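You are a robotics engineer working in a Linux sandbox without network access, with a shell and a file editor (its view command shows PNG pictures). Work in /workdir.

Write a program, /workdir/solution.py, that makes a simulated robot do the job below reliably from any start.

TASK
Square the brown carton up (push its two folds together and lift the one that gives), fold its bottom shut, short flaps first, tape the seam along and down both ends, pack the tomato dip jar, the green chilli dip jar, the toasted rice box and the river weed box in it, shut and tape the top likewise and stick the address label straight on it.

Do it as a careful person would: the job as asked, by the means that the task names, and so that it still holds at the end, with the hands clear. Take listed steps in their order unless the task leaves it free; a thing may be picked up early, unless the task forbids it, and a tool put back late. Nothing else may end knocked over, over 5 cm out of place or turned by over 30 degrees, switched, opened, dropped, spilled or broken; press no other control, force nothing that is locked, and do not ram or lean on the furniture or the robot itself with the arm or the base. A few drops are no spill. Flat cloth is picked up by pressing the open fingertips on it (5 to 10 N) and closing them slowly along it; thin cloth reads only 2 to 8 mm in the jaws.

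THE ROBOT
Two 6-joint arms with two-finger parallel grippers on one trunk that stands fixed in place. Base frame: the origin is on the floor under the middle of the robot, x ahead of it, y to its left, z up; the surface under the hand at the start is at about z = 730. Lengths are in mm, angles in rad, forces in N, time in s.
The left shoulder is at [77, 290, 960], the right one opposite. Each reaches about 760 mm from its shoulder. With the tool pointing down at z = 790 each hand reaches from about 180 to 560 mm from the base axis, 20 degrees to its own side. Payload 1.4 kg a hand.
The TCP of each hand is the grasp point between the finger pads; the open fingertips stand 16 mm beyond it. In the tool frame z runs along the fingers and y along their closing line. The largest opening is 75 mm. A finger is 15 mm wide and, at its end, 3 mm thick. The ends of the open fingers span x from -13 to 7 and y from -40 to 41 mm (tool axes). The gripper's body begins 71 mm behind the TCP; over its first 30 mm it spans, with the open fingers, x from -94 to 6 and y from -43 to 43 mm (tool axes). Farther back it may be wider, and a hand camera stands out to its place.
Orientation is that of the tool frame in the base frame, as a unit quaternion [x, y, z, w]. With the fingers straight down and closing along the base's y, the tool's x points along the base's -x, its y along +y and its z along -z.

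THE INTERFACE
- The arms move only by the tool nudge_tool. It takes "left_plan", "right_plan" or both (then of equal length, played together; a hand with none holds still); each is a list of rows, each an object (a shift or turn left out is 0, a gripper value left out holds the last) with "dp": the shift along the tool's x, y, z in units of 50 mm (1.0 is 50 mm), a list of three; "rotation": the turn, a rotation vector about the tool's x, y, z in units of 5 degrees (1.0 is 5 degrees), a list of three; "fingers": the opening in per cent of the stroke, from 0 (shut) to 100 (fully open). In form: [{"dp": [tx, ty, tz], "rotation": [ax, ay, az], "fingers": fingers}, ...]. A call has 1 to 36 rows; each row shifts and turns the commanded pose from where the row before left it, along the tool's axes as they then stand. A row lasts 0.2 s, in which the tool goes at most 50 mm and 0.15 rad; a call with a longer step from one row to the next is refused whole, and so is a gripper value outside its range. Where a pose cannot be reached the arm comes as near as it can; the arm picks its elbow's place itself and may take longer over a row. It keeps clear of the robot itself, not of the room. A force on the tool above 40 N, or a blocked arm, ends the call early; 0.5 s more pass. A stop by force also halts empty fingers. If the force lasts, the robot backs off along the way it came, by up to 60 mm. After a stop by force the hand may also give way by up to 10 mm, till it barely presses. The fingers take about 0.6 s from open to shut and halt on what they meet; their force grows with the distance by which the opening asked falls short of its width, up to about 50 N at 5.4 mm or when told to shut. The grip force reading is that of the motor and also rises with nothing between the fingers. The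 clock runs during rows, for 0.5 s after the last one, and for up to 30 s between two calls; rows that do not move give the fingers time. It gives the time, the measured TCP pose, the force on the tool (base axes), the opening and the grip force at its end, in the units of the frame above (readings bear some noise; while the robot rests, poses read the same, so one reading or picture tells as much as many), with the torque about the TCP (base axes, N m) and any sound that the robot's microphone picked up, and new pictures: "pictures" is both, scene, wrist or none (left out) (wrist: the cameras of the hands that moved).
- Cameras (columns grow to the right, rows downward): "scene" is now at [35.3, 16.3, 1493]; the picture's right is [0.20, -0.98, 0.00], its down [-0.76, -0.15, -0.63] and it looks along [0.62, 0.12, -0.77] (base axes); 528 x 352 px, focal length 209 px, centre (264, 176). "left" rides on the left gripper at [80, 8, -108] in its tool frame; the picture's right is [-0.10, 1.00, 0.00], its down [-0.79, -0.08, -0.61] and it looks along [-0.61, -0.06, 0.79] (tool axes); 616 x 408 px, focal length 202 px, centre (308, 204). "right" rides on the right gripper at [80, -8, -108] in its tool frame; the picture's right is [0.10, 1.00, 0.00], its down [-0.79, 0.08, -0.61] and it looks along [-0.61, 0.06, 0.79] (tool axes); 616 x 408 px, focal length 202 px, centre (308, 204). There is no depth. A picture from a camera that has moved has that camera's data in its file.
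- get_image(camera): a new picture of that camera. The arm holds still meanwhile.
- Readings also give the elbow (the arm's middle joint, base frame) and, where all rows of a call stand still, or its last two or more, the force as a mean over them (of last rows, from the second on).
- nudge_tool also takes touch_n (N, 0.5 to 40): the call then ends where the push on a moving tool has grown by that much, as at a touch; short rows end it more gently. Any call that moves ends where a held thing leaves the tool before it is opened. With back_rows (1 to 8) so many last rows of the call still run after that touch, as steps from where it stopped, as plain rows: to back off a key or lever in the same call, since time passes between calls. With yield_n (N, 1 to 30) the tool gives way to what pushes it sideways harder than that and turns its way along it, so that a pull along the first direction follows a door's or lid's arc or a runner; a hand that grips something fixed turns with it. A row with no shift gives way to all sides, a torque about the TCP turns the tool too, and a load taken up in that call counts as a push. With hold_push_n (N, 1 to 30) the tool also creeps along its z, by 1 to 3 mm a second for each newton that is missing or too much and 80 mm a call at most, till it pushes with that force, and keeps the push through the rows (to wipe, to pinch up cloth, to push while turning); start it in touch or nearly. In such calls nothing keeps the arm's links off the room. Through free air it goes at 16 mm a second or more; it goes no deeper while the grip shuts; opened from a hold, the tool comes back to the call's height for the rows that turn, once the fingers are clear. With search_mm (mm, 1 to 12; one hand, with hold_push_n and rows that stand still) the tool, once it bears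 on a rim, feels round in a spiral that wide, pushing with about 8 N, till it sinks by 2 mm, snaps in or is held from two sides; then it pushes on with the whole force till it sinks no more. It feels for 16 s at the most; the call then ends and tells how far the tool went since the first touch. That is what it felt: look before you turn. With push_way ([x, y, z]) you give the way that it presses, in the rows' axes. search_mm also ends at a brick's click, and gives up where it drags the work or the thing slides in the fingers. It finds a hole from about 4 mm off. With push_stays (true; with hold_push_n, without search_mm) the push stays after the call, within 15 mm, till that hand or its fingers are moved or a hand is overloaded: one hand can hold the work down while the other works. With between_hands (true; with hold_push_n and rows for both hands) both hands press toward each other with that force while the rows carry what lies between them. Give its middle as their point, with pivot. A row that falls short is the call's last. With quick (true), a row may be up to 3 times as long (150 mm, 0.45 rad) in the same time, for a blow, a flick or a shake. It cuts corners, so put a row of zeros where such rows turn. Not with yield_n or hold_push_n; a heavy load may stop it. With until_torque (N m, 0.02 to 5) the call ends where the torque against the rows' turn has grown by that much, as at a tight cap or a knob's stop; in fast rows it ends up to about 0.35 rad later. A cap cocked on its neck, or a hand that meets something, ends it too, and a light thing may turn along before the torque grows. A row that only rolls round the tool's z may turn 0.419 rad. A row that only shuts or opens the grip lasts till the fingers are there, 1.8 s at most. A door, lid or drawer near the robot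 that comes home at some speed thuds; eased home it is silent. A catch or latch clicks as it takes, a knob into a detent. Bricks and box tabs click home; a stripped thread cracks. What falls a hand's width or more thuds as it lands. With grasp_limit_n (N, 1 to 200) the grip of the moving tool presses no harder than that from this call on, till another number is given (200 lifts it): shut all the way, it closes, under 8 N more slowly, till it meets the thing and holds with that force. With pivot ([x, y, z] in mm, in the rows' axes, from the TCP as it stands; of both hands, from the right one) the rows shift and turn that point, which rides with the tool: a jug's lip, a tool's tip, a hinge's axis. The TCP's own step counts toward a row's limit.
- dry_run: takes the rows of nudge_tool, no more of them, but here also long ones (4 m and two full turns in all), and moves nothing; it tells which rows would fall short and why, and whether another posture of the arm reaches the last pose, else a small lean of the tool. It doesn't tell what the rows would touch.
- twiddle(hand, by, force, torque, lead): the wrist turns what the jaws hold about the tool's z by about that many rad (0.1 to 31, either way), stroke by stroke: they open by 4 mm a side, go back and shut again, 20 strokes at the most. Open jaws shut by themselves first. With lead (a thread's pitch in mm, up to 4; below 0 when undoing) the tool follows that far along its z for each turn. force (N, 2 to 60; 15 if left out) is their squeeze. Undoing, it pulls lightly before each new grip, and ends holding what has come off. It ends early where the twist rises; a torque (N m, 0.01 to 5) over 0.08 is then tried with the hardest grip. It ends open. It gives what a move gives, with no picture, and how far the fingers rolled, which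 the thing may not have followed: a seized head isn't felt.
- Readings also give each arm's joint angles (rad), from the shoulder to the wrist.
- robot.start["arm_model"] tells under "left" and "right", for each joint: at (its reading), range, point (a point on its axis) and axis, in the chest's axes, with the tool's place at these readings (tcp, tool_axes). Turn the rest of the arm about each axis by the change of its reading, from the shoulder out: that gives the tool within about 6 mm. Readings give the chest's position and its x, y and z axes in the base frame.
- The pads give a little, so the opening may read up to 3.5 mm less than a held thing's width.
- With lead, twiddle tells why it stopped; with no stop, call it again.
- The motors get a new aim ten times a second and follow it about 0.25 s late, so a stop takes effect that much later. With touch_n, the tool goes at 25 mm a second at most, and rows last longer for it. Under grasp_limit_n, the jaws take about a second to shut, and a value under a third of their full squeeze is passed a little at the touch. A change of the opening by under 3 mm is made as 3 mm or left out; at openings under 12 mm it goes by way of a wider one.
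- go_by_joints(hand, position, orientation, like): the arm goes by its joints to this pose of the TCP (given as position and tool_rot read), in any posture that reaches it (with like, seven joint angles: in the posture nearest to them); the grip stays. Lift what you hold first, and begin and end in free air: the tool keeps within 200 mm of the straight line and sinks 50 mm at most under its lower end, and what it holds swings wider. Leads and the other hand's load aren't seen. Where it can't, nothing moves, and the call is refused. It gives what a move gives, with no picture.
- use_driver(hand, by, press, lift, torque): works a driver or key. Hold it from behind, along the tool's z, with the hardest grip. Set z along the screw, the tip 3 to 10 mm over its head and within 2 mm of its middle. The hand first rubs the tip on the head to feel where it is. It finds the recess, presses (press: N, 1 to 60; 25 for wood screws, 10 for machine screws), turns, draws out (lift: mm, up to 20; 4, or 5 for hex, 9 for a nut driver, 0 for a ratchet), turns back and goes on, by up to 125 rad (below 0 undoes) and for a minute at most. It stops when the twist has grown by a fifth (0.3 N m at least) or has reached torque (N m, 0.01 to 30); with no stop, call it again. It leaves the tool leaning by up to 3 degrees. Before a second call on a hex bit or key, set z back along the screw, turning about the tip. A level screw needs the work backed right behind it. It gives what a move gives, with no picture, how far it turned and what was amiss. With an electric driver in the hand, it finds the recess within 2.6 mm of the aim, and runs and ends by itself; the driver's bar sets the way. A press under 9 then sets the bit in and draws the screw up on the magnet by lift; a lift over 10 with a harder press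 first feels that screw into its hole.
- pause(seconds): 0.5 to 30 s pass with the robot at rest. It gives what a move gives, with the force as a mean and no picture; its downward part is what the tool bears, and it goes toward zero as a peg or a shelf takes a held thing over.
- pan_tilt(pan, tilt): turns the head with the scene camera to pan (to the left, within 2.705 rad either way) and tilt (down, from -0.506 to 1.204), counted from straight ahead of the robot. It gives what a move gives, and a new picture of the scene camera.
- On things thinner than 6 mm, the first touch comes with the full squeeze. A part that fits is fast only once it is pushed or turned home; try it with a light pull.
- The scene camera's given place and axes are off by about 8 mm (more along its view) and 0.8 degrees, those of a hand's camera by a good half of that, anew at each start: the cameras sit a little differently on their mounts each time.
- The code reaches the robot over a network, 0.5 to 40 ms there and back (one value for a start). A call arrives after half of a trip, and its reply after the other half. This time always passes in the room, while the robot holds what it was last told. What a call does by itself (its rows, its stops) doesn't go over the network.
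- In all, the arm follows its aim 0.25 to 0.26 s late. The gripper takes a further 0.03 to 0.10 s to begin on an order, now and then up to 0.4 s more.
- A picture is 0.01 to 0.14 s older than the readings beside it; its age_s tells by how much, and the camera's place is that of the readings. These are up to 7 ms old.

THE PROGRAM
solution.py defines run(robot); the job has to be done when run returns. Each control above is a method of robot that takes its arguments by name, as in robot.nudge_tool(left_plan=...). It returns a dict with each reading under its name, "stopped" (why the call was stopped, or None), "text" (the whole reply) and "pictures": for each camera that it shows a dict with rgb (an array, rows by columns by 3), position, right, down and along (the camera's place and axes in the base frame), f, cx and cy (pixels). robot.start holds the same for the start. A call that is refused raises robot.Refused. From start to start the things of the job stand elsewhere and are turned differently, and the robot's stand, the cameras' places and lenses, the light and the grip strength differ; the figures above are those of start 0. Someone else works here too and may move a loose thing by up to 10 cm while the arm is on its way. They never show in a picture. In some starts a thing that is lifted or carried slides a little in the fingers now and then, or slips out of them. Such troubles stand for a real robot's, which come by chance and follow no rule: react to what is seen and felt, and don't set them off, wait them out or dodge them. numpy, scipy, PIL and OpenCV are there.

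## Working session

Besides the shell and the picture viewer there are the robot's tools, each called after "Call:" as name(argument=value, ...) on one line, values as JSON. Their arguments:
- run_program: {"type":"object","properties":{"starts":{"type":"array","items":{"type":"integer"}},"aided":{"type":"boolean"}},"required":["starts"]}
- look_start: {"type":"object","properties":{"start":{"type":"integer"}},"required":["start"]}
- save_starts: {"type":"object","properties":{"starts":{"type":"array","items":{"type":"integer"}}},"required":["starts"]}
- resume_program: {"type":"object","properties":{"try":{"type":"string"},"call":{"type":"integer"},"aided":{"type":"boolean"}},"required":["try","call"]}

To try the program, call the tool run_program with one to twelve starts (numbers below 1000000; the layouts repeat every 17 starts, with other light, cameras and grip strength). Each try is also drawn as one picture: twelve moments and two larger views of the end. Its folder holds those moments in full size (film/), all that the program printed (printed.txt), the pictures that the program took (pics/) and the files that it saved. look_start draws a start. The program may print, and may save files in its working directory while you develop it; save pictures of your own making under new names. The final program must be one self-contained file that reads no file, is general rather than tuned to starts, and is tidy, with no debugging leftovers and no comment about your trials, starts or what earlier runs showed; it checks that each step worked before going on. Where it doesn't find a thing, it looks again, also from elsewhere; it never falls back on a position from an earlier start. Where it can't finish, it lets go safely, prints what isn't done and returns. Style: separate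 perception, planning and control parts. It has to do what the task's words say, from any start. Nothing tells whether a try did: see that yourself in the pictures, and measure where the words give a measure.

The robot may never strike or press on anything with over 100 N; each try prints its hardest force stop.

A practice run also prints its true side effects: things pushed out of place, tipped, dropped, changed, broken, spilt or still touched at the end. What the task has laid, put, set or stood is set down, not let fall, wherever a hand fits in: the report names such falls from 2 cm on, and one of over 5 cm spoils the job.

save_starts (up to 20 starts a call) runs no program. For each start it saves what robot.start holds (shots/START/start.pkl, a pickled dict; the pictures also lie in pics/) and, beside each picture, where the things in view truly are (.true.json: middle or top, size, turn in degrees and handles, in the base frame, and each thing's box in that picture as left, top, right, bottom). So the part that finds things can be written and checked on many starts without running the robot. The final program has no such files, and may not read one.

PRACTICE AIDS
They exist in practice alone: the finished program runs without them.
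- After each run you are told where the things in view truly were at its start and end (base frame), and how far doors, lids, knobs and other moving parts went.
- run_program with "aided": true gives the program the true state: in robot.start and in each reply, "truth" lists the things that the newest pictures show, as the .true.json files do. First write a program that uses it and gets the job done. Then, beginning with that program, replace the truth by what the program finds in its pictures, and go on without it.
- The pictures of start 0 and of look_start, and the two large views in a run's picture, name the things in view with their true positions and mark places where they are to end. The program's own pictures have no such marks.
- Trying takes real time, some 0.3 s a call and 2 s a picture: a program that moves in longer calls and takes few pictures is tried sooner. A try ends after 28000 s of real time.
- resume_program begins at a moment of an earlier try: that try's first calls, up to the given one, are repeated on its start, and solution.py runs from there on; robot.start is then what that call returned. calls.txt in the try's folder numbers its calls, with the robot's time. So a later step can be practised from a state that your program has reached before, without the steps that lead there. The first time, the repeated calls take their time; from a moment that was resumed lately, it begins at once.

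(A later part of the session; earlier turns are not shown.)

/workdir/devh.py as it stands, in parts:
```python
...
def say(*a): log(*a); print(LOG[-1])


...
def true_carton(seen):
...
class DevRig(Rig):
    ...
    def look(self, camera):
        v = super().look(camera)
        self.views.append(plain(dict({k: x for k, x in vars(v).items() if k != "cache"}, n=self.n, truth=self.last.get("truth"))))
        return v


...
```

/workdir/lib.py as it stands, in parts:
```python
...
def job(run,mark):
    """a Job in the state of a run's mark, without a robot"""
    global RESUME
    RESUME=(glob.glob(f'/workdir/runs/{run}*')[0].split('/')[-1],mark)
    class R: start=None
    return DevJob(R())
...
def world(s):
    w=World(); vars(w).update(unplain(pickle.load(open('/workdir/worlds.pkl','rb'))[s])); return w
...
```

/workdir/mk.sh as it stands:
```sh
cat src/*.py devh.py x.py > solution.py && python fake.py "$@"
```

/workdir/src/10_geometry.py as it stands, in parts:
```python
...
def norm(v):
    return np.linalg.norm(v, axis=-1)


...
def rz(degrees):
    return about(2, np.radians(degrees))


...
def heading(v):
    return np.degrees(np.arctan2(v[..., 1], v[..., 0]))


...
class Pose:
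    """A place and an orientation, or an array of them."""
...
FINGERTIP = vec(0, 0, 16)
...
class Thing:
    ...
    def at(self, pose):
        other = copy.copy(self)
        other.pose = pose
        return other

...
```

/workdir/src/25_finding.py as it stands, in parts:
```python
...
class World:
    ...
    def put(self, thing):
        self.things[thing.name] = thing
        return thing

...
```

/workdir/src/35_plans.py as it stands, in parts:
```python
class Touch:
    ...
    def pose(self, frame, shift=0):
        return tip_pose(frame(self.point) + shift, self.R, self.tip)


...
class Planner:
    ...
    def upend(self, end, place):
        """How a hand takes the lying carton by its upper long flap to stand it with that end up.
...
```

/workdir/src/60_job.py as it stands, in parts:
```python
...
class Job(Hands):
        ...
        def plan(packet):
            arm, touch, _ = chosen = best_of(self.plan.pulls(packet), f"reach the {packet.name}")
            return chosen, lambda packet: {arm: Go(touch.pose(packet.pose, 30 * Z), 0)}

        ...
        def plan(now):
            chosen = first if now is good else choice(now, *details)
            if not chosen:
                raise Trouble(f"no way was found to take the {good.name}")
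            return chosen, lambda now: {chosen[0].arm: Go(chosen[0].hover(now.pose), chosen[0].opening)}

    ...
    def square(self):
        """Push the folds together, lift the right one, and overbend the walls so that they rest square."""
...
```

```bash
cd /workdir && grep -n "find.*carton\|!!" runs/111_start9/log.txt | cut -c1-250 | tail -14; awk -F'[][]' '$2>=110 && $2<=142' runs/111_start9/log.txt | cut -c1-200 | awk 'NR<14 || NR%2==0'; awk -F'[][]' '$2>=113 && $2<=130' runs/112_start9/log.txt | cut -c1-200
```

```text
29:[57] find [] carton [ 492. -105.  811.] yaw -90 Y[100.  -0.  -0.] sh 2  | moved [2. 1. 0.] | TRUE None
77:[109] find ['left', 'right'] carton [ 489. -106.  811.] yaw -90 Y[100.  -0.  -0.] sh 2  | moved [-3. -1. -0.] | TRUE carton [ 495. -106.  809.] yaw -90 Y[100.  -0.  -0.] sh 2 
102:[133] !! square Trouble('the fold did not give') square_up:2660 square:2698
110:[145] find [] carton [ 491. -107.  811.] yaw -91 Y[100.  -1.  -0.] sh 1 Fb=6 Rt=5 | moved [ 0. -0.  0.] | TRUE None
115:[150] find ['left', 'right'] carton [ 493. -108.  811.] yaw -91 Y[100.  -2.  -0.] sh 1 Fb=6 Rt=5 | moved [ 2. -1. -0.] | TRUE carton [ 495. -109.  809.] yaw -90 Y[100.  -1.  -0.] sh 2 
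143:[177] !! square Trouble('the fold did not give') square_up:2660 square:2698
151:[189] find [] carton [ 491. -108.  811.] yaw -91 Y[100.  -2.  -0.] sh 1 Fb=7 Rt=6 | moved [-0. -0.  0.] | TRUE None
156:[195] find ['left', 'right'] carton [ 493. -108.  811.] yaw -91 Y[100.  -2.  -0.] sh 1 Fb=7 Rt=6 | moved [ 2. -1. -0.] | TRUE carton [ 495. -109.  809.] yaw -91 Y[100.  -1.  -0.] sh 2 
187:[225] !! square Trouble('the fold did not give') square_up:2660 square:2698
195:[237] find [] carton [ 493. -103.  811.] yaw -92 Y[100.  -3.  -0.] sh 1 Fb=7 Rt=6 | moved [0. 1. 0.] | TRUE None
200:[242] find ['left', 'right'] carton [ 493. -105.  811.] yaw -92 Y[100.  -3.  -0.] sh 1 Fb=7 Rt=6 | moved [ 1. -1. -0.] | TRUE carton [ 497. -105.  809.] yaw -92 Y[100.  -3.  -0.] sh 2 
231:[272] !! square Trouble('the fold did not give') square_up:2660 square:2698
[110]      L [484.  16. 746.] lag[ 1. -1.  0.] w0.0 R [ 488. -383.  754.] lag[-3. -1. -3.] w15.7
[111]      L [485.  14. 747.] lag[ 0.  0. -0.] w0.0 R [ 485. -383.  752.] lag[ 0. -1. -1.] w15.7
[112]      R [ 485. -383.  752.] lag[ 0. -0. -0.] w15.7
[113]      L [486.  14. 747.] lag[-0.  0. -1.] w0.0
[114]      L [485.  15. 729.] lag[ 0. -1. -1.] p[-0. -0. -1.] F[0. 1. 5.] w0.0 R [ 483. -384.  736.] lag[ 2.  1. -3.] p[-0. -0. -1.] F[ 0. -1.  4.] w15.7
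[115]      L [486.  -3. 729.] lag[-1.  4. -0.] p[-0. -2. -1.] F[ 2. -0. -1.] w0.0 R [ 483. -378.  736.] lag[ 2.  8. -0.] p[-0.  1. -2.] F[-2. -2.  3.] w15.9
[116]      L [484.  -7. 728.] lag[2. 4. 0.] p[-0. -3. -1.] F[ 2.  2. -0.] w0.0 R [ 481. -375.  736.] lag[ 4. -3.  0.] p[ 0.  3. -0.] F[-1. -1.  1.] w15.7
[117]      L [483.  -5. 728.] lag[2. 2. 1.] p[-0. -7. -1.] F[ 2.  5. -0.] w0.0 R [ 480. -376.  737.] lag[ 5. -2.  6.] p[ 0.  7. -0.] F[ 0. -6. -0.] w15.4
[118]      L [484.  -4. 728.] lag[1. 1. 1.] p[ -0. -10.  -1.] F[ 3. 10.  1.] w0.0 J0.12@4 R [ 480. -378.  744.] lag[5. 1. 8.] p[ 0. 10. -1.] F[  1. -11.  -2.] w15.1 J0.15@4
[119]      L [485.  -3. 728.] lag[1. 0. 1.] p[ -0. -12.  -1.] F[ 3. 10.  0.] w0.0 J0.15@4 R [ 478. -378.  744.] lag[7. 1. 8.] p[ 0. 12. -1.] F[ -1. -12.  -1.] w14.8 J0.17@4
[120]      L [484.  -3. 727.] lag[ 1. -0.  2.] p[ -0. -13.  -1.] F[ 0. 13.  0.] w0.0 J0.17@4 R [ 478. -378.  745.] lag[7. 2. 8.] p[ 0. 13. -1.] F[  1. -14.   0.] w14.8 J0.20@4
[121]      L [484.  -2. 727.] lag[ 2. -1.  2.] p[ -0. -15.  -1.] F[ 1. 14.  0.] w0.0 J0.19@4 R [ 478. -379.  746.] lag[7. 3. 7.] p[ 0. 15. -1.] F[  1. -15.  -0.] w14.8 J0.22@4
[122]      L [483.  -1. 726.] lag[ 2. -2.  3.] p[ -0. -16.  -1.] F[ 1. 17.  1.] w0.0 J0.21@4 R [ 478. -379.  746.] lag[7. 3. 8.] p[ 0. 16. -1.] F[  2. -17.   1.] w14.5 J0.25@4
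[123]      L [484.  -1. 726.] lag[ 2. -2.  2.] p[ -0. -18.  -1.] F[ 1. 17.  0.] w0.0 J0.21@4 R [ 479. -380.  747.] lag[6. 4. 7.] p[ 0. 18. -1.] F[  1. -19.   0.] w14.5 J0.27@4
[125]      L [484.  -1. 726.] lag[ 1. -2.  3.] p[ -0. -15.  -1.] F[ 0. 14. -0.] w0.0 J0.19@4 R [ 477. -379.  752.] lag[ 8.  4. 11.] p[ 0. 15. -1.] F[  2. -15.   2.] w14.8 J0.22@4
[127]      L [485.  -4. 727.] lag[-0.  1.  2.] p[ -0. -11.  -1.] F[3. 9. 1.] w0.0 J0.14@4 R [ 476. -374.  767.] lag[ 9.  4. 10.] p[ 0. 11. -1.] F[  1. -11.   1.] w15.1 J0.16@4
[129]      L [485.  -4. 728.] lag[-0.  1.  1.] p[-0. -7. -1.] F[ 3.  7. -0.] w0.0 R [ 481. -366.  798.] lag[4. 8. 8.] p[ 0.  7. -2.] F[ 3. -8. -0.] w15.1 J0.11@4
[131]      L [485.  -4. 728.] lag[-0.  1.  1.] p[-0. -4. -1.] F[-1.  5.  2.] w0.0 R [ 482. -366.  800.] lag[4. 8. 6.] p[ 0.  4. -1.] F[ 1. -6.  1.] w15.4
[133]      L [485.  -5. 729.] lag[-0.  2.  0.] p[-0. -1. -1.] F[ 1. -0.  0.] w0.0 R [ 481. -374.  738.] lag[ 4. -4.  1.] p[ 0.  1. -0.] F[ 2. -0.  0.] w15.7
[134]      L [486.  -5. 729.] lag[-0. -0. -1.] w0.0 R [ 479. -376.  736.] lag[1. 1. 2.] w15.7
[136]      L [482.  27. 945.] lag[-0.  0. -4.] w0.0
[139]      L [236. 433. 986.] lag[-1. -2. -1.] w0.0
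[142]      L [236. 432. 985.] lag[-1. -0. -0.] w0.0
[114]      L [490.  17. 752.] lag[-4.  1. -5.] w0.0 R [ 485. -387.  751.] lag[ 2. -0. -0.] w15.4
[117]      L [484.  19. 728.] lag[ 2. -2.  0.] p[ 0.  0. -2.] F[-3.  1.  2.] w0.0 R [ 485. -387.  736.] lag[ 1.  0. -3.] p[ 0.  0. -2.] F[-3.  1.  4.] w15.1
[118]      L [485.  -3. 729.] lag[ 1.  4. -1.] p[ 0. -1. -2.] F[-1.  1.  2.] w0.0 R [ 485. -372.  736.] lag[ 1.  1. -0.] p[-0.  1. -2.] F[-4.  0.  2.] w15.4
[119]      L [485.  -3. 728.] lag[2. 0. 1.] p[ 0. -3. -1.] F[-2.  4.  1.] w0.0 R [ 485. -371.  736.] lag[ 1. -0.  0.] p[-0.  3. -0.] F[ 0. -3. -0.] w15.1
[120]      L [485.  -1. 728.] lag[ 1. -1.  1.] p[ 0. -7. -1.] F[-2.  8.  0.] w0.0 R [ 484. -372.  739.] lag[2. 2. 7.] p[-0.  7. -0.] F[-0. -7.  1.] w14.8
[122]      L [484.  -1. 727.] lag[ 2. -2.  2.] p[ 0. -9. -1.] F[-1. 11.  2.] w0.0 J0.11@4 R [ 485. -373.  742.] lag[2. 2. 4.] p[-0.  9. -0.] F[  1. -10.  -0.] w14.5 J0.14@4
[124]      L [485.  -0. 728.] lag[ 2. -3.  1.] p[  0. -10.  -1.] F[ 0. 10.  1.] w0.0 J0.13@4 R [ 485. -373.  742.] lag[2. 3. 4.] p[-0. 10. -1.] F[  0. -10.  -1.] w14.5 J0.16@4
[125]      L [484.   1. 727.] lag[ 2. -3.  2.] p[  0. -11.  -1.] F[ 0. 12. -0.] w0.0 J0.14@4 R [ 485. -374.  742.] lag[2. 3. 4.] p[-0. 11. -1.] F[  0. -12.  -0.] w14.5 J0.17@4
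[127]      L [484.   1. 727.] lag[ 2. -4.  2.] p[  0. -12.  -1.] F[-0. 13.  2.] w0.0 J0.15@4 R [ 484. -374.  742.] lag[2. 3. 4.] p[-0. 12. -1.] F[ -0. -12.   0.] w14.2 J0.19@4
[128]      L [484.   1. 727.] lag[ 2. -4.  2.] p[  0. -13.  -1.] F[ 2. 13.  1.] w0.0 J0.17@4 R [ 485. -375.  742.] lag[2. 4. 4.] p[-0. 13. -1.] F[ -0. -14.   0.] w14.2 J0.20@4
[130]      L [484.   2. 727.] lag[ 2. -5.  2.] p[  0. -14.  -1.] F[ 3. 13.  1.] w0.0 J0.18@4 R [ 484. -375.  742.] lag[2. 4. 4.] p[-0. 14. -1.] F[  0. -14.   1.] w14.2 J0.22@4
```

```bash
cd /workdir && cat > x.py <<'EOF'
RESUME = ('112_start*', 'room')
def main(j):
    bear = j.bear
    def peeking(legs, **k):
        bear(legs, **k)
        j.rig.look("scene"); c = true_carton(j.rig.seen)
        say("F", round(norm(j.right.push)), "L", j.left.pose(FINGERTIP).round(0), "R", j.right.pose(FINGERTIP).round(0), f"shear {c.shear:.1f} tilt {np.degrees(np.arcsin(c.pose.R[2, 0])):.1f} roll {np.degrees(np.arcsin(c.pose.R[2, 1])):.1f} yaw {heading(c.pose.R[:, 0]):.1f}")
    j.bear = peeking
    j.square()
EOF
./mk.sh 9 | tail -2
```

```text
9 0s [111] !! AttributeError("'NoneType' object has no attribute 'shear'") square:2694 push:2686 peeking:3399
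```

Call:
resume_program(try="112_start9", call=104, aided=true)

```text
start 9: the program ran to its end; ended at 168 s after 40 calls; force stops 0; side effects: carton is still touched; carton back is still touched; picture: runs/113_start9/film.png
truly, at the start (base frame, mm): brown carton middle [495.0, -106.0, 732.0], turned -90.0 degrees; tomato dip jar middle [373.0, 111.0, 763.0], turned -58.0 degrees; brown carton inside top [453.0, -106.0, 808.0], turned -90.0 degrees; green chilli dip jar middle [665.0, 9.0, 763.0], turned 110.0 degrees; toasted rice box middle [557.0, 68.0, 750.0], turned 3.0 degrees; river weed box middle [488.0, 149.0, 747.0], turned -91.0 degrees; address label middle [660.0, 124.0, 805.0], turned -90.0 degrees; black die middle [466.0, 440.0, 742.0], turned -90.0 degrees; brass die middle [466.0, 360.0, 742.0], turned -90.0 degrees; brown carton left bottom flap middle [413.0, -76.0, 738.0], turned to 0.0 degrees (shut 90.0, open 0.0); brown carton front bottom flap middle [409.0, -106.0, 732.0], turned to 0.0 degrees (shut 90.0, open 0.0); copper die middle [466.0, 280.0, 742.0], turned -90.0 degrees; brown carton back bottom flap middle [409.0, -256.0, 741.0], turned to 0.0 degrees (shut 90.0, open 0.0); brown carton left wall middle [495.0, -76.0, 738.0], turned to 2.0 degrees (shut 90.0, open 0.0); wing nut middle [561.0, 440.0, 740.0], turned -90.0 degrees; noodle press base middle [518.0, 630.0, 818.0], turned -90.0 degrees
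truly, at the end (base frame, mm): brown carton middle [495.0, -107.0, 732.0], turned -90.0 degrees; tomato dip jar middle [373.0, 111.0, 763.0], turned -58.0 degrees; brown carton inside top [453.0, -107.0, 809.0], turned -90.0 degrees; green chilli dip jar middle [411.0, 175.0, 763.0], turned 113.0 degrees; toasted rice box middle [438.0, 66.0, 750.0], turned -27.0 degrees; river weed box middle [488.0, 149.0, 747.0], turned -91.0 degrees; address label middle [660.0, 124.0, 805.0], turned -90.0 degrees; brown carton left wall middle [495.0, -77.0, 739.0], turned to 2.0 degrees (shut 90.0, open 0.0); brown carton right wall middle [494.0, -287.0, 734.0], turned to 2.0 degrees (shut 90.0, open 0.0); brown carton left bottom flap middle [412.0, -76.0, 739.0], turned to 0.0 degrees (shut 90.0, open 0.0); brown carton right bottom flap middle [412.0, -287.0, 734.0], turned to -0.0 degrees (shut 90.0, open 0.0); brown carton left top flap middle [577.0, -77.0, 739.0], turned to 0.0 degrees (shut 90.0, open 0.0); brown carton back wall middle [494.0, -257.0, 741.0], turned to 178.0 degrees (shut 90.0, open 0.0); red tape gun middle [544.0, -477.0, 759.0], turned 2.0 degrees; brown carton right top flap middle [577.0, -287.0, 734.0], turned to -0.0 degrees (shut 90.0, open 0.0); brown carton front bottom flap middle [408.0, -106.0, 732.0], turned to 0.0 degrees (shut 90.0, open 0.0)
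truly, parts that move: brown carton left bottom flap turns from 90 (shut) to 0 (open) degrees: 0 at the start, 0 to 0 on the way, 0 at the end; brown carton front bottom flap turns from 90 (shut) to 0 (open) degrees: 0 at the start, 0 to 0 on the way, 0 at the end; brown carton back bottom flap turns from 90 (shut) to 0 (open) degrees: 0 at the start, 0 to 0 on the way, 0 at the end; brown carton left wall turns from 90 (shut) to 0 (open) degrees: 2 at the start, 2 to 14.8 on the way, 2 at the end; brown carton left top flap turns from 90 (shut) to 0 (open) degrees: 0 at the start, 0 to 0 on the way, 0 at the end; brown carton front top flap turns from 90 (shut) to 0 (open) degrees: 0 at the start, 0 to 0 on the way, 0 at the end; brown carton back top flap turns from 90 (shut) to 0 (open) degrees: 0 at the start, 0 to 0 on the way, 0 at the end; brown carton back wall turns from 90 (shut) to 0 (open) degrees: 178 at the start, 165.2 to 178 on the way, 178 at the end
[118] F 4 L [484.  -4. 728.] R [ 481. -372.  736.] shear 2.0 tilt -0.1 roll -0.0 yaw -89.8
[121] F 10 L [484.  -1. 728.] R [ 479. -374.  744.] shear 2.0 tilt 1.3 roll 0.1 yaw -90.2
[127] F 18 L [483.   2. 726.] R [ 479. -376.  747.] shear 7.0 tilt -0.1 roll 0.0 yaw -90.5
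[131] F 13 L [484.   1. 726.] R [ 477. -374.  758.] shear 10.7 tilt -0.1 roll 0.1 yaw -90.7
[134] F 9 L [485.  -1. 727.] R [ 477. -368.  777.] shear 14.8 tilt 1.3 roll 0.1 yaw -90.7
[136] F 7 L [485.  -2. 728.] R [ 481. -364.  796.] shear 14.8 tilt 4.3 roll -0.1 yaw -90.0
[138] F 6 L [485.  -2. 728.] R [ 486. -358.  819.] shear 14.7 tilt 8.1 roll 0.0 yaw -89.3
[140] F 4 L [485.  -2. 728.] R [ 482. -363.  802.] shear 8.0 tilt 8.1 roll -0.0 yaw -90.1
[142] F 3 L [485.  -3. 728.] R [ 480. -369.  767.] shear 5.7 tilt 3.4 roll -0.0 yaw -90.4
[144] F 1 L [484.  -3. 728.] R [ 480. -373.  739.] shear 2.0 tilt -0.3 roll 0.1 yaw -90.1
[144] !! Trouble('the fold did not give') square:2698
calls 144
```

```bash
cd /workdir
grep -n "find.*carton\|!!\|plan " runs/111_start3/log.txt | cut -c1-230 | sed -n '1,40p' | grep -v "move_away" | tail -16; sed -n 215,330p src/35_plans.py
```

```text
29:[56] find [] carton [ 523. -137.  811.] yaw -83 Y[99. 12. -0.] sh 2  | moved [2. 0. 0.] | TRUE None
30:[56] plan fold_pitches 0.0s None
31:[56] plan squaring_place 1.6s <[ 410. -160.  730.] x[   0. -100.    0.] z[  0.   0. 100.]> 3.0
50:[75] plan fold_pitches 0.0s None
51:[75] plan carton_drag 0.2s Touch([-105.  -40.    8.] z[ 24. -24. -94.] x[-81. -59.  -6.]) Touch([70.  0.  8.] z[   0.    0. -100.] x[ 21. -98.   0.])
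55:[81] find ['left', 'right'] carton [ 521. -137.  811.] yaw -83 Y[99. 12. -0.] sh 2  | moved [-2. -0. -0.] | TRUE carton [ 523. -137.  809.] yaw -83 Y[99. 12. -0.] sh 2 
71:[99] find ['left', 'right'] carton [407. -88. 811.] yaw -82 Y[99. 14. -0.] sh 2  | moved [ 3. -3.  0.] | TRUE carton [411. -87. 809.] yaw -82 Y[99. 14.  0.] sh 2 
72:[99] plan fold_pitches 0.0s 0.0 16.0
73:[99] plan fold_pitches 0.0s 0.0 16.0
95:[123] plan fold_pitches 0.0s 0.0 16.0
99:[129] find ['left', 'right'] carton [408. -87. 811.] yaw -82 Y[99. 14. -0.] sh 2  | moved [1. 1. 0.] | TRUE carton [411. -87. 809.] yaw -82 Y[99. 14. -0.] sh 2 
134:[167] find ['left'] carton [ 396. -156.  809.] yaw 97 Y[-99. -12.   1.] sh 88 Ft=4 Lb=4 | moved [-12. -69.  -1.] | TRUE carton [ 401. -157.  808.] yaw -83 Y[99. 12.  0.] sh 90 
136:[167] !! up1 Trouble('no way was found to stand the carton up') set_up:2724 upend:2736 approach:2430 plan:2733 wrapped:3351 upend:1561 best_of:1285
142:[174] !! up1 Trouble('no way was found to stand the carton up') set_up:2724 upend:2736 approach:2430 plan:2733 wrapped:3351 upend:1561 best_of:1285
148:[181] !! up1 Trouble('no way was found to stand the carton up') set_up:2724 upend:2736 approach:2430 plan:2733 wrapped:3351 upend:1561 best_of:1285
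154:[188] !! up1 Trouble('no way was found to stand the carton up') set_up:2724 upend:2736 approach:2430 plan:2733 wrapped:3351 upend:1561 best_of:1285
        cost = np.abs(norm(points[first] - points[second]) - 190) + 0.5 * norm(points[first] + points[second])
        cost += 0.5 * np.maximum(0, reach[0][first] - 480) + 0.5 * np.maximum(0, reach[1][second] - 480)
        cost += np.maximum(0, 140 - (places[:, first, 1] - places[:, second, 1]).min(0))
        for i in np.argsort(cost)[:6]:
            room = {"touch": [World.TOP], "skip": [carton.name], "free_balls": FINGER_BALLS}
            for right, merit in self.press(self.right, points[second[i]], frames, self.space(self.right, 0, other=None, **room)):
                balls = self.right.balls([right.pose(frame) for frame in frames[:1] + frames], 0)
                for left, score in self.press(self.left, points[first[i]], frames, self.space(self.left, 0, other=balls, **room)):
                    best.append((min(merit, score) - cost[i] / 300, {self.left: left, self.right: right}))
        return best_of(best, "drag the carton")[0]

    # ---------------------------------------------------------------- holding the carton by a flap

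    @staticmethod
    def flap_grips(along, slant, flip, depth=53.0):
        """Tool poses in a flap's frame, with the fingers astride it and pointing at its hinge but for a slant."""
        return Pose(np.stack(np.broadcast_arrays(along, depth, 0.0), -1), rz(slant) @ axes(-Y, X) @ rz(flip))

    @staticmethod
    def upending(carton, goal, part):
        """The carton on its way from lying to standing, with its lowest edge just clear of the table."""
        pose = carton.pose.towards(goal, part)
        ends = [carton.HALF[1] if carton.flaps["front", end] > 45 else 123.5 for end in Carton.ENDS]
        lowest = pose(np.column_stack(grid((-108, 108), (-ends[0], ends[1]), (-78, 78))))[:, 2].min()
        return pose.moved((TABLE + min(25, 100 * part) - lowest) * Z)

    def stopovers(self, place):
        """Free places for the standing carton round the work place, the nearest first."""
        x, y, yaw = grid(range(-80, 41, 40), (-60, -25, 0, 25, 60), (0, 25, 50))
        places = Pose(place.p + np.column_stack([x, y, 0 * x]), rz(yaw) @ place.R)
        foot = places[:, None](np.column_stack(grid((-108, -54, 0, 54, 108), (-78, 0, 78), (20,))))
        room = np.minimum(distance(self.world.solids("table", "carton"), foot) - 10, self.world.table.inset(foot) - 2).min(1)
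        order = np.argsort(np.hypot(x, y) + 2 * yaw)
        return [places[i] for i in order if room[i] > 0]

    def upend(self, end, place):
        """How a hand takes the lying carton by its upper long flap to stand it with that end up.

        Returns the wall, the hold in the flap's frame, the flap's bend at the start, and the goal."""
        carton, options = self.world["carton"], []
        wall = max(("front", "back"), key=lambda name: carton.flap(name, end, 0).p[2])
        along, slant, flip, bend = grid(range(-45, 46, 15), range(-70, 71, 10), (0, 180), (-12, -20, -28, -35))
        bend, grips = np.minimum(bend, carton.flaps[wall, end]), self.flap_grips(along, slant, flip)
        entry = Pose((carton.flap(wall, end) * grips).p, (carton.flap(wall, end, bend) * grips).R)
        for arm in (self.left, self.right):
            demand = Demand(self.space(arm, 70, other=None), [entry.backed(back) for back in (55, 25, 0)], 8, 0.15)
            found = ranked([demand], -bend / 150 + np.abs(along) / 300 + np.abs(slant) / 500, 120)
            rows, merit = np.array([row for row, _ in found], int), np.array([score for _, score in found])
            for k, stop in enumerate(self.stopovers(place)[:30] * bool(found)):
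                goal = carton.standing(stop, end)
                way = [carton.at(self.upending(carton, goal, part)).flap(wall, end, bend[rows] * max(0, 1 - 3 * part))
                       * grips[rows] for part in (0, 0.17, 0.33, 0.67, 1)]
                final = carton.at(goal).flap(wall, end, 0) * grips[rows]
                demand = Demand(self.space(arm, 26, skip=[carton.name], other=None), way + [final, final.backed(60)], 12, 0.15)
                options += [(score - 0.3 * (k > 0) - k / 200, Hold(arm, grips[rows[i]], 70, 55), bend[rows[i]], goal)
                            for i, score in ranked([demand], -merit)]
        return (wall, *best_of(options, "stand the carton up"))

    PINCH, PINCH_AT = 5.0, vec(0, -21, -38)
    TIPPING = ((0, 0, 0), (20, 5, 0), (39, 10, 0), (50, 0, 10), (50, 25, 0), (58, 55, 0), (66, 80, 0), (78, 95, 0), (90, 100, -3))

    def tipping(self, carton):
        """The poses through which the upturned carton goes from standing to lying on its far wall.

        It turns between two fingertips: first by its weight, as it is lifted, and then on its far edge, as it is lowered.
        A step is its angle, the fingertips' way from the robot, and its height over the table."""
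        angle, away, height = vec(*self.TIPPING).T
        R, place = carton.pose.R @ rx(-angle), self.place_of(carton)
        depth = apply(R, self.PINCH_AT - (0, 123.5, Carton.HALF[2]))[:, 2]
        axis = carton.pose(self.PINCH_AT) * (1, 1, 0) + np.outer(away, place.R[:, 1]) + np.outer(TABLE + depth + height, Z)
        return Pose(axis, R) * Pose(-self.PINCH_AT)

    def pinch(self, at, frames):
        """A fingertip of each hand on an end wall of the carton, which goes through some poses."""
        carton, touches, half = self.world["carton"], {}, len(frames.p) // 2
        for arm, side in ((self.right, 1), (self.left, -1)):
            point, way = at + side * Carton.HALF[0] * X, -side * carton.pose.R[:, 0]
            R = aims(arm, carton.pose(point), range(0, 81, 8), range(-48, 49, 8), range(-120, 121, 10))
            R = R[apply(np.swapaxes(R, 1, 2), way)[:, 0] > 0.08]
            touch = Touch(point, R, foremost(R, way))
            demands = [Demand(self.space(arm, 0, touch=[carton.at(frames[i])], other=None),
                              [touch.pose(frames[i], back * side * frames[i].R[:, 0]) for back in (0, 35 * (i <= 0))], 8, 0.2)
                       for i in (0, half // 2, half, 3 * half // 2, -1)]
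            leading = [arm.model.leading(touch.pose(frames[i]), self.PINCH * way, touch.tip) for i in (0, half, -1)]
            demands.append(Demand(Space(arm.model, 0, []), leading, 5, 0.08))
            row = choose("pinch the carton", demands, leading[0].gap(touch.pose(frames[0]))[0] / 200 + slipperiness(R, way))
            touches[arm] = Touch(point, R[row], touch.tip[row])
        return touches

    def shift(self, end, goal):
        """The wall and the hold by which to carry the standing carton by an upper flap to a goal."""
        carton, options = self.world["carton"], []
        along, slant, flip = grid((-30, 0, 30), range(-70, 71, 10), (0, 180))
        grips = self.flap_grips(along, slant, flip)
        for wall in Carton.HINGE:
            way = [carton.at(carton.pose.towards(goal, part)).flap(wall, end) * grips for part in (0, 0.5, 1)]
            for arm in (self.left, self.right) * bool(abs(carton.flaps[wall, end]) < 25):
                demands = [Demand(self.space(arm, 40, other=None), [way[0].backed(55), way[0]], 8),
                           Demand(self.space(arm, 40, skip=[carton.name], other=None),
                                  [pose.moved(20 * Z) for pose in way] + [way[-1].backed(55)])]
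                options += [(score - 0.1 * (wall in ("left", "right")), wall, Hold(arm, grips[row], 40, 55))
                            for row, score in ranked(demands, np.abs(along) / 200 + np.abs(slant) / 500)]
        return best_of(options, "carry the carton")

    # ---------------------------------------------------------------- the goods

    @staticmethod
    def good_grips(good):
        """Tool poses in a good's frame, and what each costs."""
        height = 2 * good.shape[0].half[2]
        if isinstance(good, Jar):
            yaw, pitch, along, lean = grid(range(0, 360, 15), (-30, -20, -10, 0, 15, 30, 45, 55, 62), (0,), (0,))
        else:
            yaw, pitch, along, lean = grid((90, 270), (-30, -20, -10, 0, 15, 30, 40, 48, 55), (-24, -12, 0, 12, 24),
                                           (-24, -12, 0, 12, 24))
        place = np.stack([0 * yaw, along, height - 4 + 0 * yaw], -1)
```

```bash
cd /workdir && cat lib.py | head -60; cat > /tmp/s.py <<'EOF'
from lib import *
j = job('111_start3', 'square')
c = j.carton
print(c.pose.p, heading(c.pose.R[:,0]), c.pose.R[:,1])
import time
for y in (-90, -160, -230):
  for yaw in (-104, -90, -76):
    row = []
    for x in (395, 410, 425, 440, 455, 480, 505):
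        R = rz(yaw - heading(c.pose.R[:,0]) + (180 if abs(heading(c.pose.R[:,0]) - 97) < 20 else 0)) @ c.pose.R
        j.world.put(c.at(Pose((x, y, c.pose.p[2]), R)))
        try:
            w, h, b, g = j.plan.upend('bottom', j.place); row.append(h.arm.name[0] + str(int(b)))
        except Trouble: row.append(' -- ')
    print(y, yaw, row, flush=True)
EOF
time python - < /tmp/s.py
```

```text
import glob,pickle,sys,time,json,warnings
warnings.filterwarnings('ignore')
exec(''.join(open(f).read() for f in sorted(glob.glob('/workdir/src/*.py')))+open('/workdir/devh.py').read())
def views(run):
    out=[]
    for d in pickle.load(open(glob.glob(f'/workdir/runs/{run}*/views.pkl')[0],'rb')):
        v=object.__new__(View); v.screens=[]; vars(v).update(unplain(d)); v.cache={}; out.append(v)
    return out
def job(run,mark):
    """a Job in the state of a run's mark, without a robot"""
    global RESUME
    RESUME=(glob.glob(f'/workdir/runs/{run}*')[0].split('/')[-1],mark)
    class R: start=None
    return DevJob(R())
def rect(v,F,xr,yr,z=0,sc=3,g=20):
    """picture of view v on plane z of frame F; x right, y up"""
    xs=np.arange(xr[0],xr[1],1/sc); ys=np.arange(yr[1],yr[0],-1/sc)
    P=np.stack([*np.meshgrid(xs,ys),np.full((len(ys),len(xs)),z)],-1)
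    uv=(v.project(F(P))[0]-.5).astype(np.float32)
    im=cv2.remap(np.ascontiguousarray(v.rgb[...,::-1]),uv[...,0],uv[...,1],cv2.INTER_CUBIC)
    if not g: return im
    ov=im.copy()
    for x in range(int(np.ceil(xr[0]/g))*g,int(xr[1]),g):
        u=int((x-xr[0])*sc); cv2.line(ov,(u,0),(u,im.shape[0]),(0,255,255),1); cv2.putText(im,str(x),(u+1,10),0,.35,(255,0,0))
    for y in range(int(np.ceil(yr[0]/g))*g,int(yr[1]),g):
        u=int((yr[1]-y)*sc); cv2.line(ov,(0,u),(im.shape[1],u),(0,255,255),1); cv2.putText(im,str(y),(0,u-1),0,.35,(255,0,0))
    return cv2.addWeighted(ov,.25,im,.75,0)
def draw(f,i=0,sc=2,pad=15):
    s=f.sightings[i]; im=cv2.resize(s.view.rgb[...,::-1],None,fx=sc,fy=sc,interpolation=cv2.INTER_CUBIC)
    for p,g,fo,t in zip(s.pixels,s.good,s.found,s.pixels+s.shifts[:,None]*s.normals):
        cv2.circle(im,tuple(((p*sc-.5)*4).astype(int).tolist()),4,(0,255,255) if g else (0,0,255) if fo else (255,0,0),-1,cv2.LINE_AA,2)
    if not len(s.pixels): return im
    lo=np.maximum(s.pixels.min(0)-pad,0)*sc; hi=(s.pixels.max(0)+pad)*sc
    return im[int(lo[1]):int(hi[1]),int(lo[0]):int(hi[0])]
def sheet(ims,cols,w,h,out='/workdir/pics/a.png'):
    o=[]
    for im in ims:
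        k=min(w/im.shape[1],h/im.shape[0]); im=cv2.resize(np.ascontiguousarray(im),None,fx=k,fy=k,interpolation=cv2.INTER_AREA if k<1 else cv2.INTER_CUBIC)[:h,:w]; c=np.zeros((h,w,3),np.uint8); c[:im.shape[0],:im.shape[1]]=im; o.append(c)
    o+=[o[0]*0]*(-len(o)%cols); cv2.imwrite(out,np.vstack([np.hstack(o[i:i+cols]) for i in range(0,len(o),cols)]))
def world(s):
    w=World(); vars(w).update(unplain(pickle.load(open('/workdir/worlds.pkl','rb'))[s])); return w
def planner(s):
    st=pickle.load(open(f'/workdir/shots/{s}/start.pkl','rb')); L,R=Arm('left',st),Arm('right',st); ARMS.update(left=L,right=R)
    for a in (L,R): a.q_goal=a.model.inverse(Planner.PARKS[a.name])[0]
    return LabellingPlanner(world(s),L,R)
def topmap(w,extra=(),title='',k=.3,pts=()):
    def px(p): return np.stack([(380-p[...,1])*k,(860-p[...,0])*k],-1).astype(np.int32)
    im=np.full((int(760*k),int(1060*k),3),255,np.uint8)
    def poly(P,col,t=1): cv2.polylines(im,[cv2.convexHull(px(P))],True,col,t,cv2.LINE_AA)
    cv2.fillConvexPoly(im,cv2.convexHull(px(w.table.pose(np.c_[Solid.CORNERS[:,:2]*w.table.half,np.zeros(8)]))),(215,240,215))
    f,sp=w.table.leaflet; cv2.line(im,*[tuple(px(f((0,y,0))).tolist()) for y in(-sp/2,sp/2)],(0,0,0),2)
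    for so in extra: poly(so.vertices(),(230,170,170))
    for n,t in w.things.items():
        if n in('table','surroundings'): continue
        col=(0,0,255) if 'tomato' in n else (0,160,0) if 'chilli' in n else (0,190,220) if 'rice' in n else (160,160,0) if 'weed' in n else (30,90,160) if n=='carton' else (100,100,100)
        for so in t.solids(): poly(so.vertices(),col,2 if t.name in [g.name for g in GOODS] else 1)
    for p in pts: cv2.circle(im,tuple(px(p).tolist()),1,(255,0,255),-1)
    for y in(300,-300): cv2.circle(im,tuple(px(vec(110,y)).tolist()),4,(0,0,0),-1)
    cv2.putText(im,str(title),(5,18),0,.6,(0,0,0),2); cv2.rectangle(im,(0,0),(im.shape[1]-1,im.shape[0]-1),(0,0,0)); return im
def fk(s,mark='fail'):
[ 395.5 -156.5  809.4] 96.96591765160467 [-1.  -0.1  0. ]
-90 -104 [' -- ', ' -- ', ' -- ', ' -- ', ' -- ', ' -- ', ' -- ']
-90 -90 [' -- ', ' -- ', ' -- ', ' -- ', ' -- ', ' -- ', ' -- ']
-90 -76 [' -- ', ' -- ', ' -- ', ' -- ', ' -- ', ' -- ', ' -- ']
-160 -104 [' -- ', ' -- ', ' -- ', ' -- ', ' -- ', ' -- ', ' -- ']
-160 -90 [' -- ', ' -- ', ' -- ', ' -- ', ' -- ', ' -- ', ' -- ']
-160 -76 [' -- ', ' -- ', ' -- ', ' -- ', ' -- ', ' -- ', ' -- ']
-230 -104 [' -- ', ' -- ', ' -- ', ' -- ', ' -- ', ' -- ', ' -- ']
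-230 -90 [' -- ', ' -- ', ' -- ', ' -- ', ' -- ', ' -- ', ' -- ']
-230 -76 [' -- ', ' -- ', ' -- ', ' -- ', ' -- ', ' -- ', ' -- ']
real	0m1.828s
user	0m1.752s
sys	0m0.127s
```

```bash
cd /workdir && cat src/45_eyes.py; sed -n '/^class Carton/,/^class Gun/p' src/10_geometry.py
```

```text
class Eyes:
    """Takes pictures and keeps the world up to date with them."""
    HEAD = ((-0.25, 0.95), (0.3, 0.85), (-0.8, 1.0))

    def __init__(self, rig, world):
        self.rig, self.world = rig, world

    def screened(self, views, name):
        for view in views:
            view.screens = self.world.solids("table", "surroundings", "label feeder", name)
        return views

    def allowed(self, name):
        """A test for places at which a thing of that name may be."""
        others = self.world.solids("table", "surroundings", "carton", name)
        return lambda point: self.world.table.in_use(point) and (
            name == "address label" or distance(others, vec(*point[:2], TABLE + 20)) > 0)

    def search(self, view, thing):
        fit = search(self.screened([view], thing.name)[0], thing, self.allowed(thing.name))
        return fit and fit.thing

    def fit(self, views, thing, spread=leeway(10, 6), reach=20):
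        """The thing near where it is thought to be, or None."""
        fit = Fit(self.screened(views, thing.name), thing, spread, reach)
        return fit if fit.quality > 0.6 and fit.count > 10 else None

    def find(self, thing, *arms, spread=leeway(10, 6)):
        """A thing as some hands' cameras and the scene camera show it now, or None."""
        views = [self.rig.look(arm.name) for arm in arms]
        fit = self.fit(views, thing, spread) if views and not isinstance(thing, Carton) else None
        if fit is None or fit.count < 25:
            views.append(self.rig.look("scene"))
            fit = self.fit(views, thing, spread)
        for view in views[::-1] * (fit is None):
            guess = self.search(view, thing)
            fit = guess and self.fit(views, guess, spread)
            if fit:
                break
        return fit and self.world.put(fit.thing)

    def refresh(self):
        """Note which of the loose things that the scene camera sees have been moved."""
        view = self.rig.look("scene")
        for name in ("tape gun", *[good.name for good in GOODS]):
            if name in self.world.things and not self.fit([view], self.world[name], leeway(3, 3), 8):
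                self.world.put(self.search(view, self.world[name]) or self.world[name])

    def find_among(self, guesses):
        """The carton in that one of some states, the likeliest first, which the scene camera bears out best. Or None."""
        view, found = self.screened([self.rig.look("scene")], "carton")[0], []
        for rank, guess in enumerate(guesses):
            rough = search(view, guess, self.allowed("carton"), range(-45, 46, 9))
            fits = [self.fit([view], start, Carton.LOOSE) for start in [guess] + ([rough.thing] if rough else [])]
            found += [(fit.quality - 0.02 * rank, fit.thing) for fit in fits if fit]
        return self.world.put(best_of(found, "see the carton")[0]) if found else None

    def check_grip(self, arm):
        """See how a thing has slid in the fingers. Tells whether it was seen there."""
        thing, hold = arm.holds
        if arm.lost_hold:
            raise Trouble(f"the {thing.name} slipped out of the fingers")
        arm.held = None
        views = [self.rig.look(arm.name), self.rig.look("scene")]
        expected = Gripped(thing, hold.pose, arm.pose)
        fit = self.fit(views, expected, thing.SLIP, 14)
        arm.take(thing.at((fit.thing if fit else expected).pose), hold)
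        return fit is not None

    def taped_share(self, camera, end, side):
        """The part of an end's seam (side 0), or of its tail on the right (-1) or the left (1) wall, that shows tape.

        Tape is less blue than the card beside it, in any light."""
        view = self.rig.look(camera)
        fit = self.fit([view], self.world["carton"], leeway(4, 2), 10)
        seam = (fit.thing if fit else self.world["carton"]).seam(end)
        x, y, z = grid([side * Carton.HALF[0]], (-12, 12), range(-12, -37, -8)) if side else grid(range(-90, 91, 10), (-12, 12), [0])
        track, beside = seam(np.column_stack([x, y, z])), seam(np.column_stack([x, 4 * y, z]))
        seen, warmth = view.sees(track) & view.sees(beside), -np.diff(view.chroma())[..., 0]
        if seen.mean() < 0.5:
            raise Trouble("the tape could not be seen")
        track, beside = (view.sample(warmth, view.project(points[seen])[0]) for points in (track, beside))
        return np.mean(track - np.median(beside) > 0.17)

    def find_table(self):
        """Find the table and what can be seen on it. Returns the picture."""
        for pan, tilt in self.HEAD:
            self.rig.call("pan_tilt", pan=pan, tilt=tilt)
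            view = self.rig.look("scene")
            try:
                self.world.set_table(Table(view))
            except Trouble:
                continue
            for kind in (Carton(), Gun(), Label(), *GOODS):
                self.discover(view, kind)
            return view
        raise Trouble("the table was not found")

    def discover(self, view, kind):
        thing = self.search(view, kind)
        if isinstance(thing, Carton):
            thing = right_way_round(view, thing)
        if isinstance(thing, Label):
            thing = thing.at(thing.pose * Pose(R=rz(180 * (thing.pose.R[:, 1] @ self.world.table.pose.R[:, 0] < 0))))
            self.world.put(thing.feeder())
        return thing and self.world.put(thing)

    def calibrate(self, first, views):
        """Calibrate with the things that stayed put from a first scene picture to now. False if the carton did not."""
        last, things = self.rig.look("scene"), []
        for name in ("carton", "tape gun", "address label", *[good.name for good in GOODS]):
            fits = [name in self.world.things and self.fit([view], self.world[name]) for view in (first, last)]
            if all(fits) and np.all(np.less(fits[0].thing.pose.gap(fits[1].thing.pose), (4, 0.1))):
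                things.append(self.world[name])
            elif name == "carton":
                return False
        views, before = [first, *views], first.pose
        first.screens = []
        if len(self.rig.calibration.fit(views, things[:1], 18)) < 0.6 * len(views):
            return False
        for thing in things[1:]:
            thing.pose = Pose(first.at_height(first.project(thing.pose.p, before)[0], thing.pose.p[2]), thing.pose.R)
        for doubt in (5, 2):
            self.rig.calibration.fit(views, things, doubt)
        if "address label" in self.world.things:
            self.world.put(self.world["address label"].feeder())
        for arm in self.rig.arms.values():
            arm.q_goal = arm.model.true_joints(arm.q_command)
        return True
class Carton(Thing):
    """The carton. Its frame lies in the middle of the squared walls: x runs from the
    left wall to the right, y from the bottom to the top, z from front to back."""
    LENGTH, WIDTH, CARD, FLAP = 210.0, 150.0, 3.5, 75.0
    HINGE = {"front": 48.0, "right": 44.5, "back": 48.0, "left": 44.5}
    ENDS = {"bottom": -1, "top": 1}
    HALF = vec(LENGTH / 2 + CARD, 48 + CARD / 2, WIDTH / 2 + CARD)
    FLAT, WEIGHT, GIRTH = 2.1, 1.0, 3.0
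    taped = ()

    def __init__(self, pose=on_table(0, 0, 0, HALF[2] + 2.2), shear=FLAT):
        self.name, self.paints, self.turns = "carton", ["card", "tape"], range(0, 180, 6)
        self.pose, self.shear = pose, shear
        self.flaps = {(wall, end): 0.0 for wall in self.HINGE for end in self.ENDS}

    def folded(self, flaps=(), shear=None):
        other = copy.copy(self)
        other.flaps, other.shear = {**self.flaps, **dict(flaps)}, self.shear if shear is None else shear
        return other

    def changed(self, change):
        """After the pose, a change may go on with the shear and the eight flaps."""
        other = super().changed(change)
        if len(change) == 6:
            return other
        return other.folded({key: angle + step for (key, angle), step in zip(self.flaps.items(), change[7:])
                             if key[1] not in self.taped}, self.shear + change[6] * (not self.taped))

    def sealed(self, end):
        other = self.folded({(wall, end): 90 for wall in self.HINGE}, 90)
        other.taped = (*self.taped, end)
        return other

    def corners(self):
        """The four upright creases: front left, front right, back right, back left."""
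        a, b = vec(-self.LENGTH / 2, 0, -self.WIDTH / 2), vec(self.LENGTH / 2, 0, -self.WIDTH / 2)
        side = self.WIDTH * vec(cos(self.shear), 0, sin(self.shear))
        return [a, b, b + side, a + side]

    def wall(self, name):
        """A wall's frame in the carton's: x along it, y up it, z inward. Also its length."""
        corners, i = self.corners(), list(self.HINGE).index(name)
        a, b = corners[i], corners[(i + 1) % 4]
        R = ry(-(0, self.shear, 180, self.shear + 180)[i])
        return Pose((a + b) / 2 - R[:, 2] * self.CARD / 2, R), norm(b - a)

    def hinge(self, name, end, angle=None):
        sign = self.ENDS[end]
        angle = self.flaps[name, end] if angle is None else angle
        return Pose((0, sign * self.HINGE[name], 0), np.diag([sign, sign, 1.0]) @ rx(angle))

    def flap(self, name, end, angle=None):
        """A flap's frame in the room: at its hinge, y out along it, z to its inner face."""
        return self.pose * self.wall(name)[0] * self.hinge(name, end, angle)

    def panels(self):
        """The twelve boards as solids in the carton's frame."""
        panels = {}
        for name, hinge in self.HINGE.items():
            frame, length = self.wall(name)
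            panels[name, "wall"] = Solid(frame, (length, 2 * hinge, self.CARD))
            for end in self.ENDS:
                panels[name, end] = Solid(frame * self.hinge(name, end) * Pose((0, self.FLAP / 2, 0)),
                                          (length - 2 * self.CARD, self.FLAP, self.CARD))
        return panels

    LOOSE = np.concatenate([[10, 10, 2], np.radians([1.5, 1.5, 6]), [6], [6] * 8])

    def standing(self, place, end):
        """Its pose on a place with that end up: the bottom while all is open, or the top once the bottom is shut."""
        height = self.HINGE["front"] + self.FLAP + 0.5 if end == "bottom" else self.HALF[1]
        return place * Pose(height * Z, rx(90 * self.ENDS[end]))

    def seam(self, end):
        """The frame on the middle of the shut upper end: x runs along the seam to the left, z up."""
        return Pose(self.pose((0, self.ENDS[end] * self.HALF[1], 0)), axes(Z, -self.pose.R[:, 0]))

    def floor(self):
        """The frame on the middle of the upright carton's floor: x runs along it to the right, z up."""
        return on_table(*self.pose.p[:2], heading(self.pose.R[:, 0]), 2 * self.CARD)

    def contains(self, good):
        return bool((np.abs(self.floor().local(good.pose.p)[:2]) < self.HALF[::2] - 10).all())

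    def relaxed(self):
        """The carton after the flaps that no tape holds have sprung back."""
        return self.folded({(wall, end): min(angle, 85 if wall in ("left", "right") else 48)
                            for (wall, end), angle in self.flaps.items() if end not in self.taped})

    def variants(self):
        """The states in which trouble may have left the carton, the likeliest first."""
        if max(self.flaps[wall, "top"] for wall in self.HINGE) > 30:
            return [self.relaxed(), self]
        place = on_table(*self.pose.p[:2], heading(self.pose.R[:, 0]))
        ends = [self.HALF[1] if self.flaps["front", end] > 45 else 123.5 for end in self.ENDS]
        rolled = [self.relaxed().folded(shear=88).at(place * Pose(height * Z, rx(angle)))
                  for angle, height in ((0, self.HALF[2]), (90, ends[0]), (180, self.HALF[2]), (-90, ends[1]))]
        sheared = [self.folded(shear=shear) for shear in (self.FLAT, 25, 50) if self.pose.R[2, 2] > 0.9 and not self.taped]
        return [self.relaxed(), self, *sheared, *sorted(rolled, key=lambda other: self.pose.gap(other.pose)[1])]

    @staticmethod
    def long_walls(end):
        """The near and the far wall of the carton at the work place, with that end up."""
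        return ("front", "back")[::-Carton.ENDS[end]]

    @staticmethod
    def rest_after(angle):
        """The angle that a flap springs back to after it was bent."""
        return 0.6 * np.sign(angle) * max(0, abs(angle) - 10)

    @staticmethod
    def bending_force(angle, rest):
        """The force near a short flap's edge that bends it from its rest to an angle."""
        return 0.4 + 0.1 * min(angle - rest, 0.4 * angle + 6, 47)

    def pushed_to(self, name, end, tool):
        """The angle to which the shut fingers at a pose have pushed a flap."""
        _, out, inward = self.flap(name, end, 0).local(tool(FINGER)).T
        reach = np.hypot(out, inward)
        angles = np.degrees(np.arctan2(inward, out) + self.CARD / 2 / reach)
        return wrap(angles[reach <= max(self.FLAP, reach.min() + 1)] - 90).max() + 90

    def gripped_at(self, name, end, tool):
        """The angle of a flap that lies between the pads of a tool."""
        _, out, inward = self.flap(name, end, 0).R.T @ tool.R[:, 1]
        return (np.degrees(np.arctan2(-out, inward)) + 60) % 180 - 60

    def outline(self):
        """Points round the flat carton, in its frame."""
        x, y = grid(np.linspace(-105, 255, 9), np.linspace(-123, 123, 7))
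        return np.column_stack([x, y, 0 * x + 6 - self.HALF[2]])[(np.abs(x - 75) > 179) | (np.abs(y) > 122)]

    @property
    def shape(self):
        return list(self.panels().values())

    marks = shape
```

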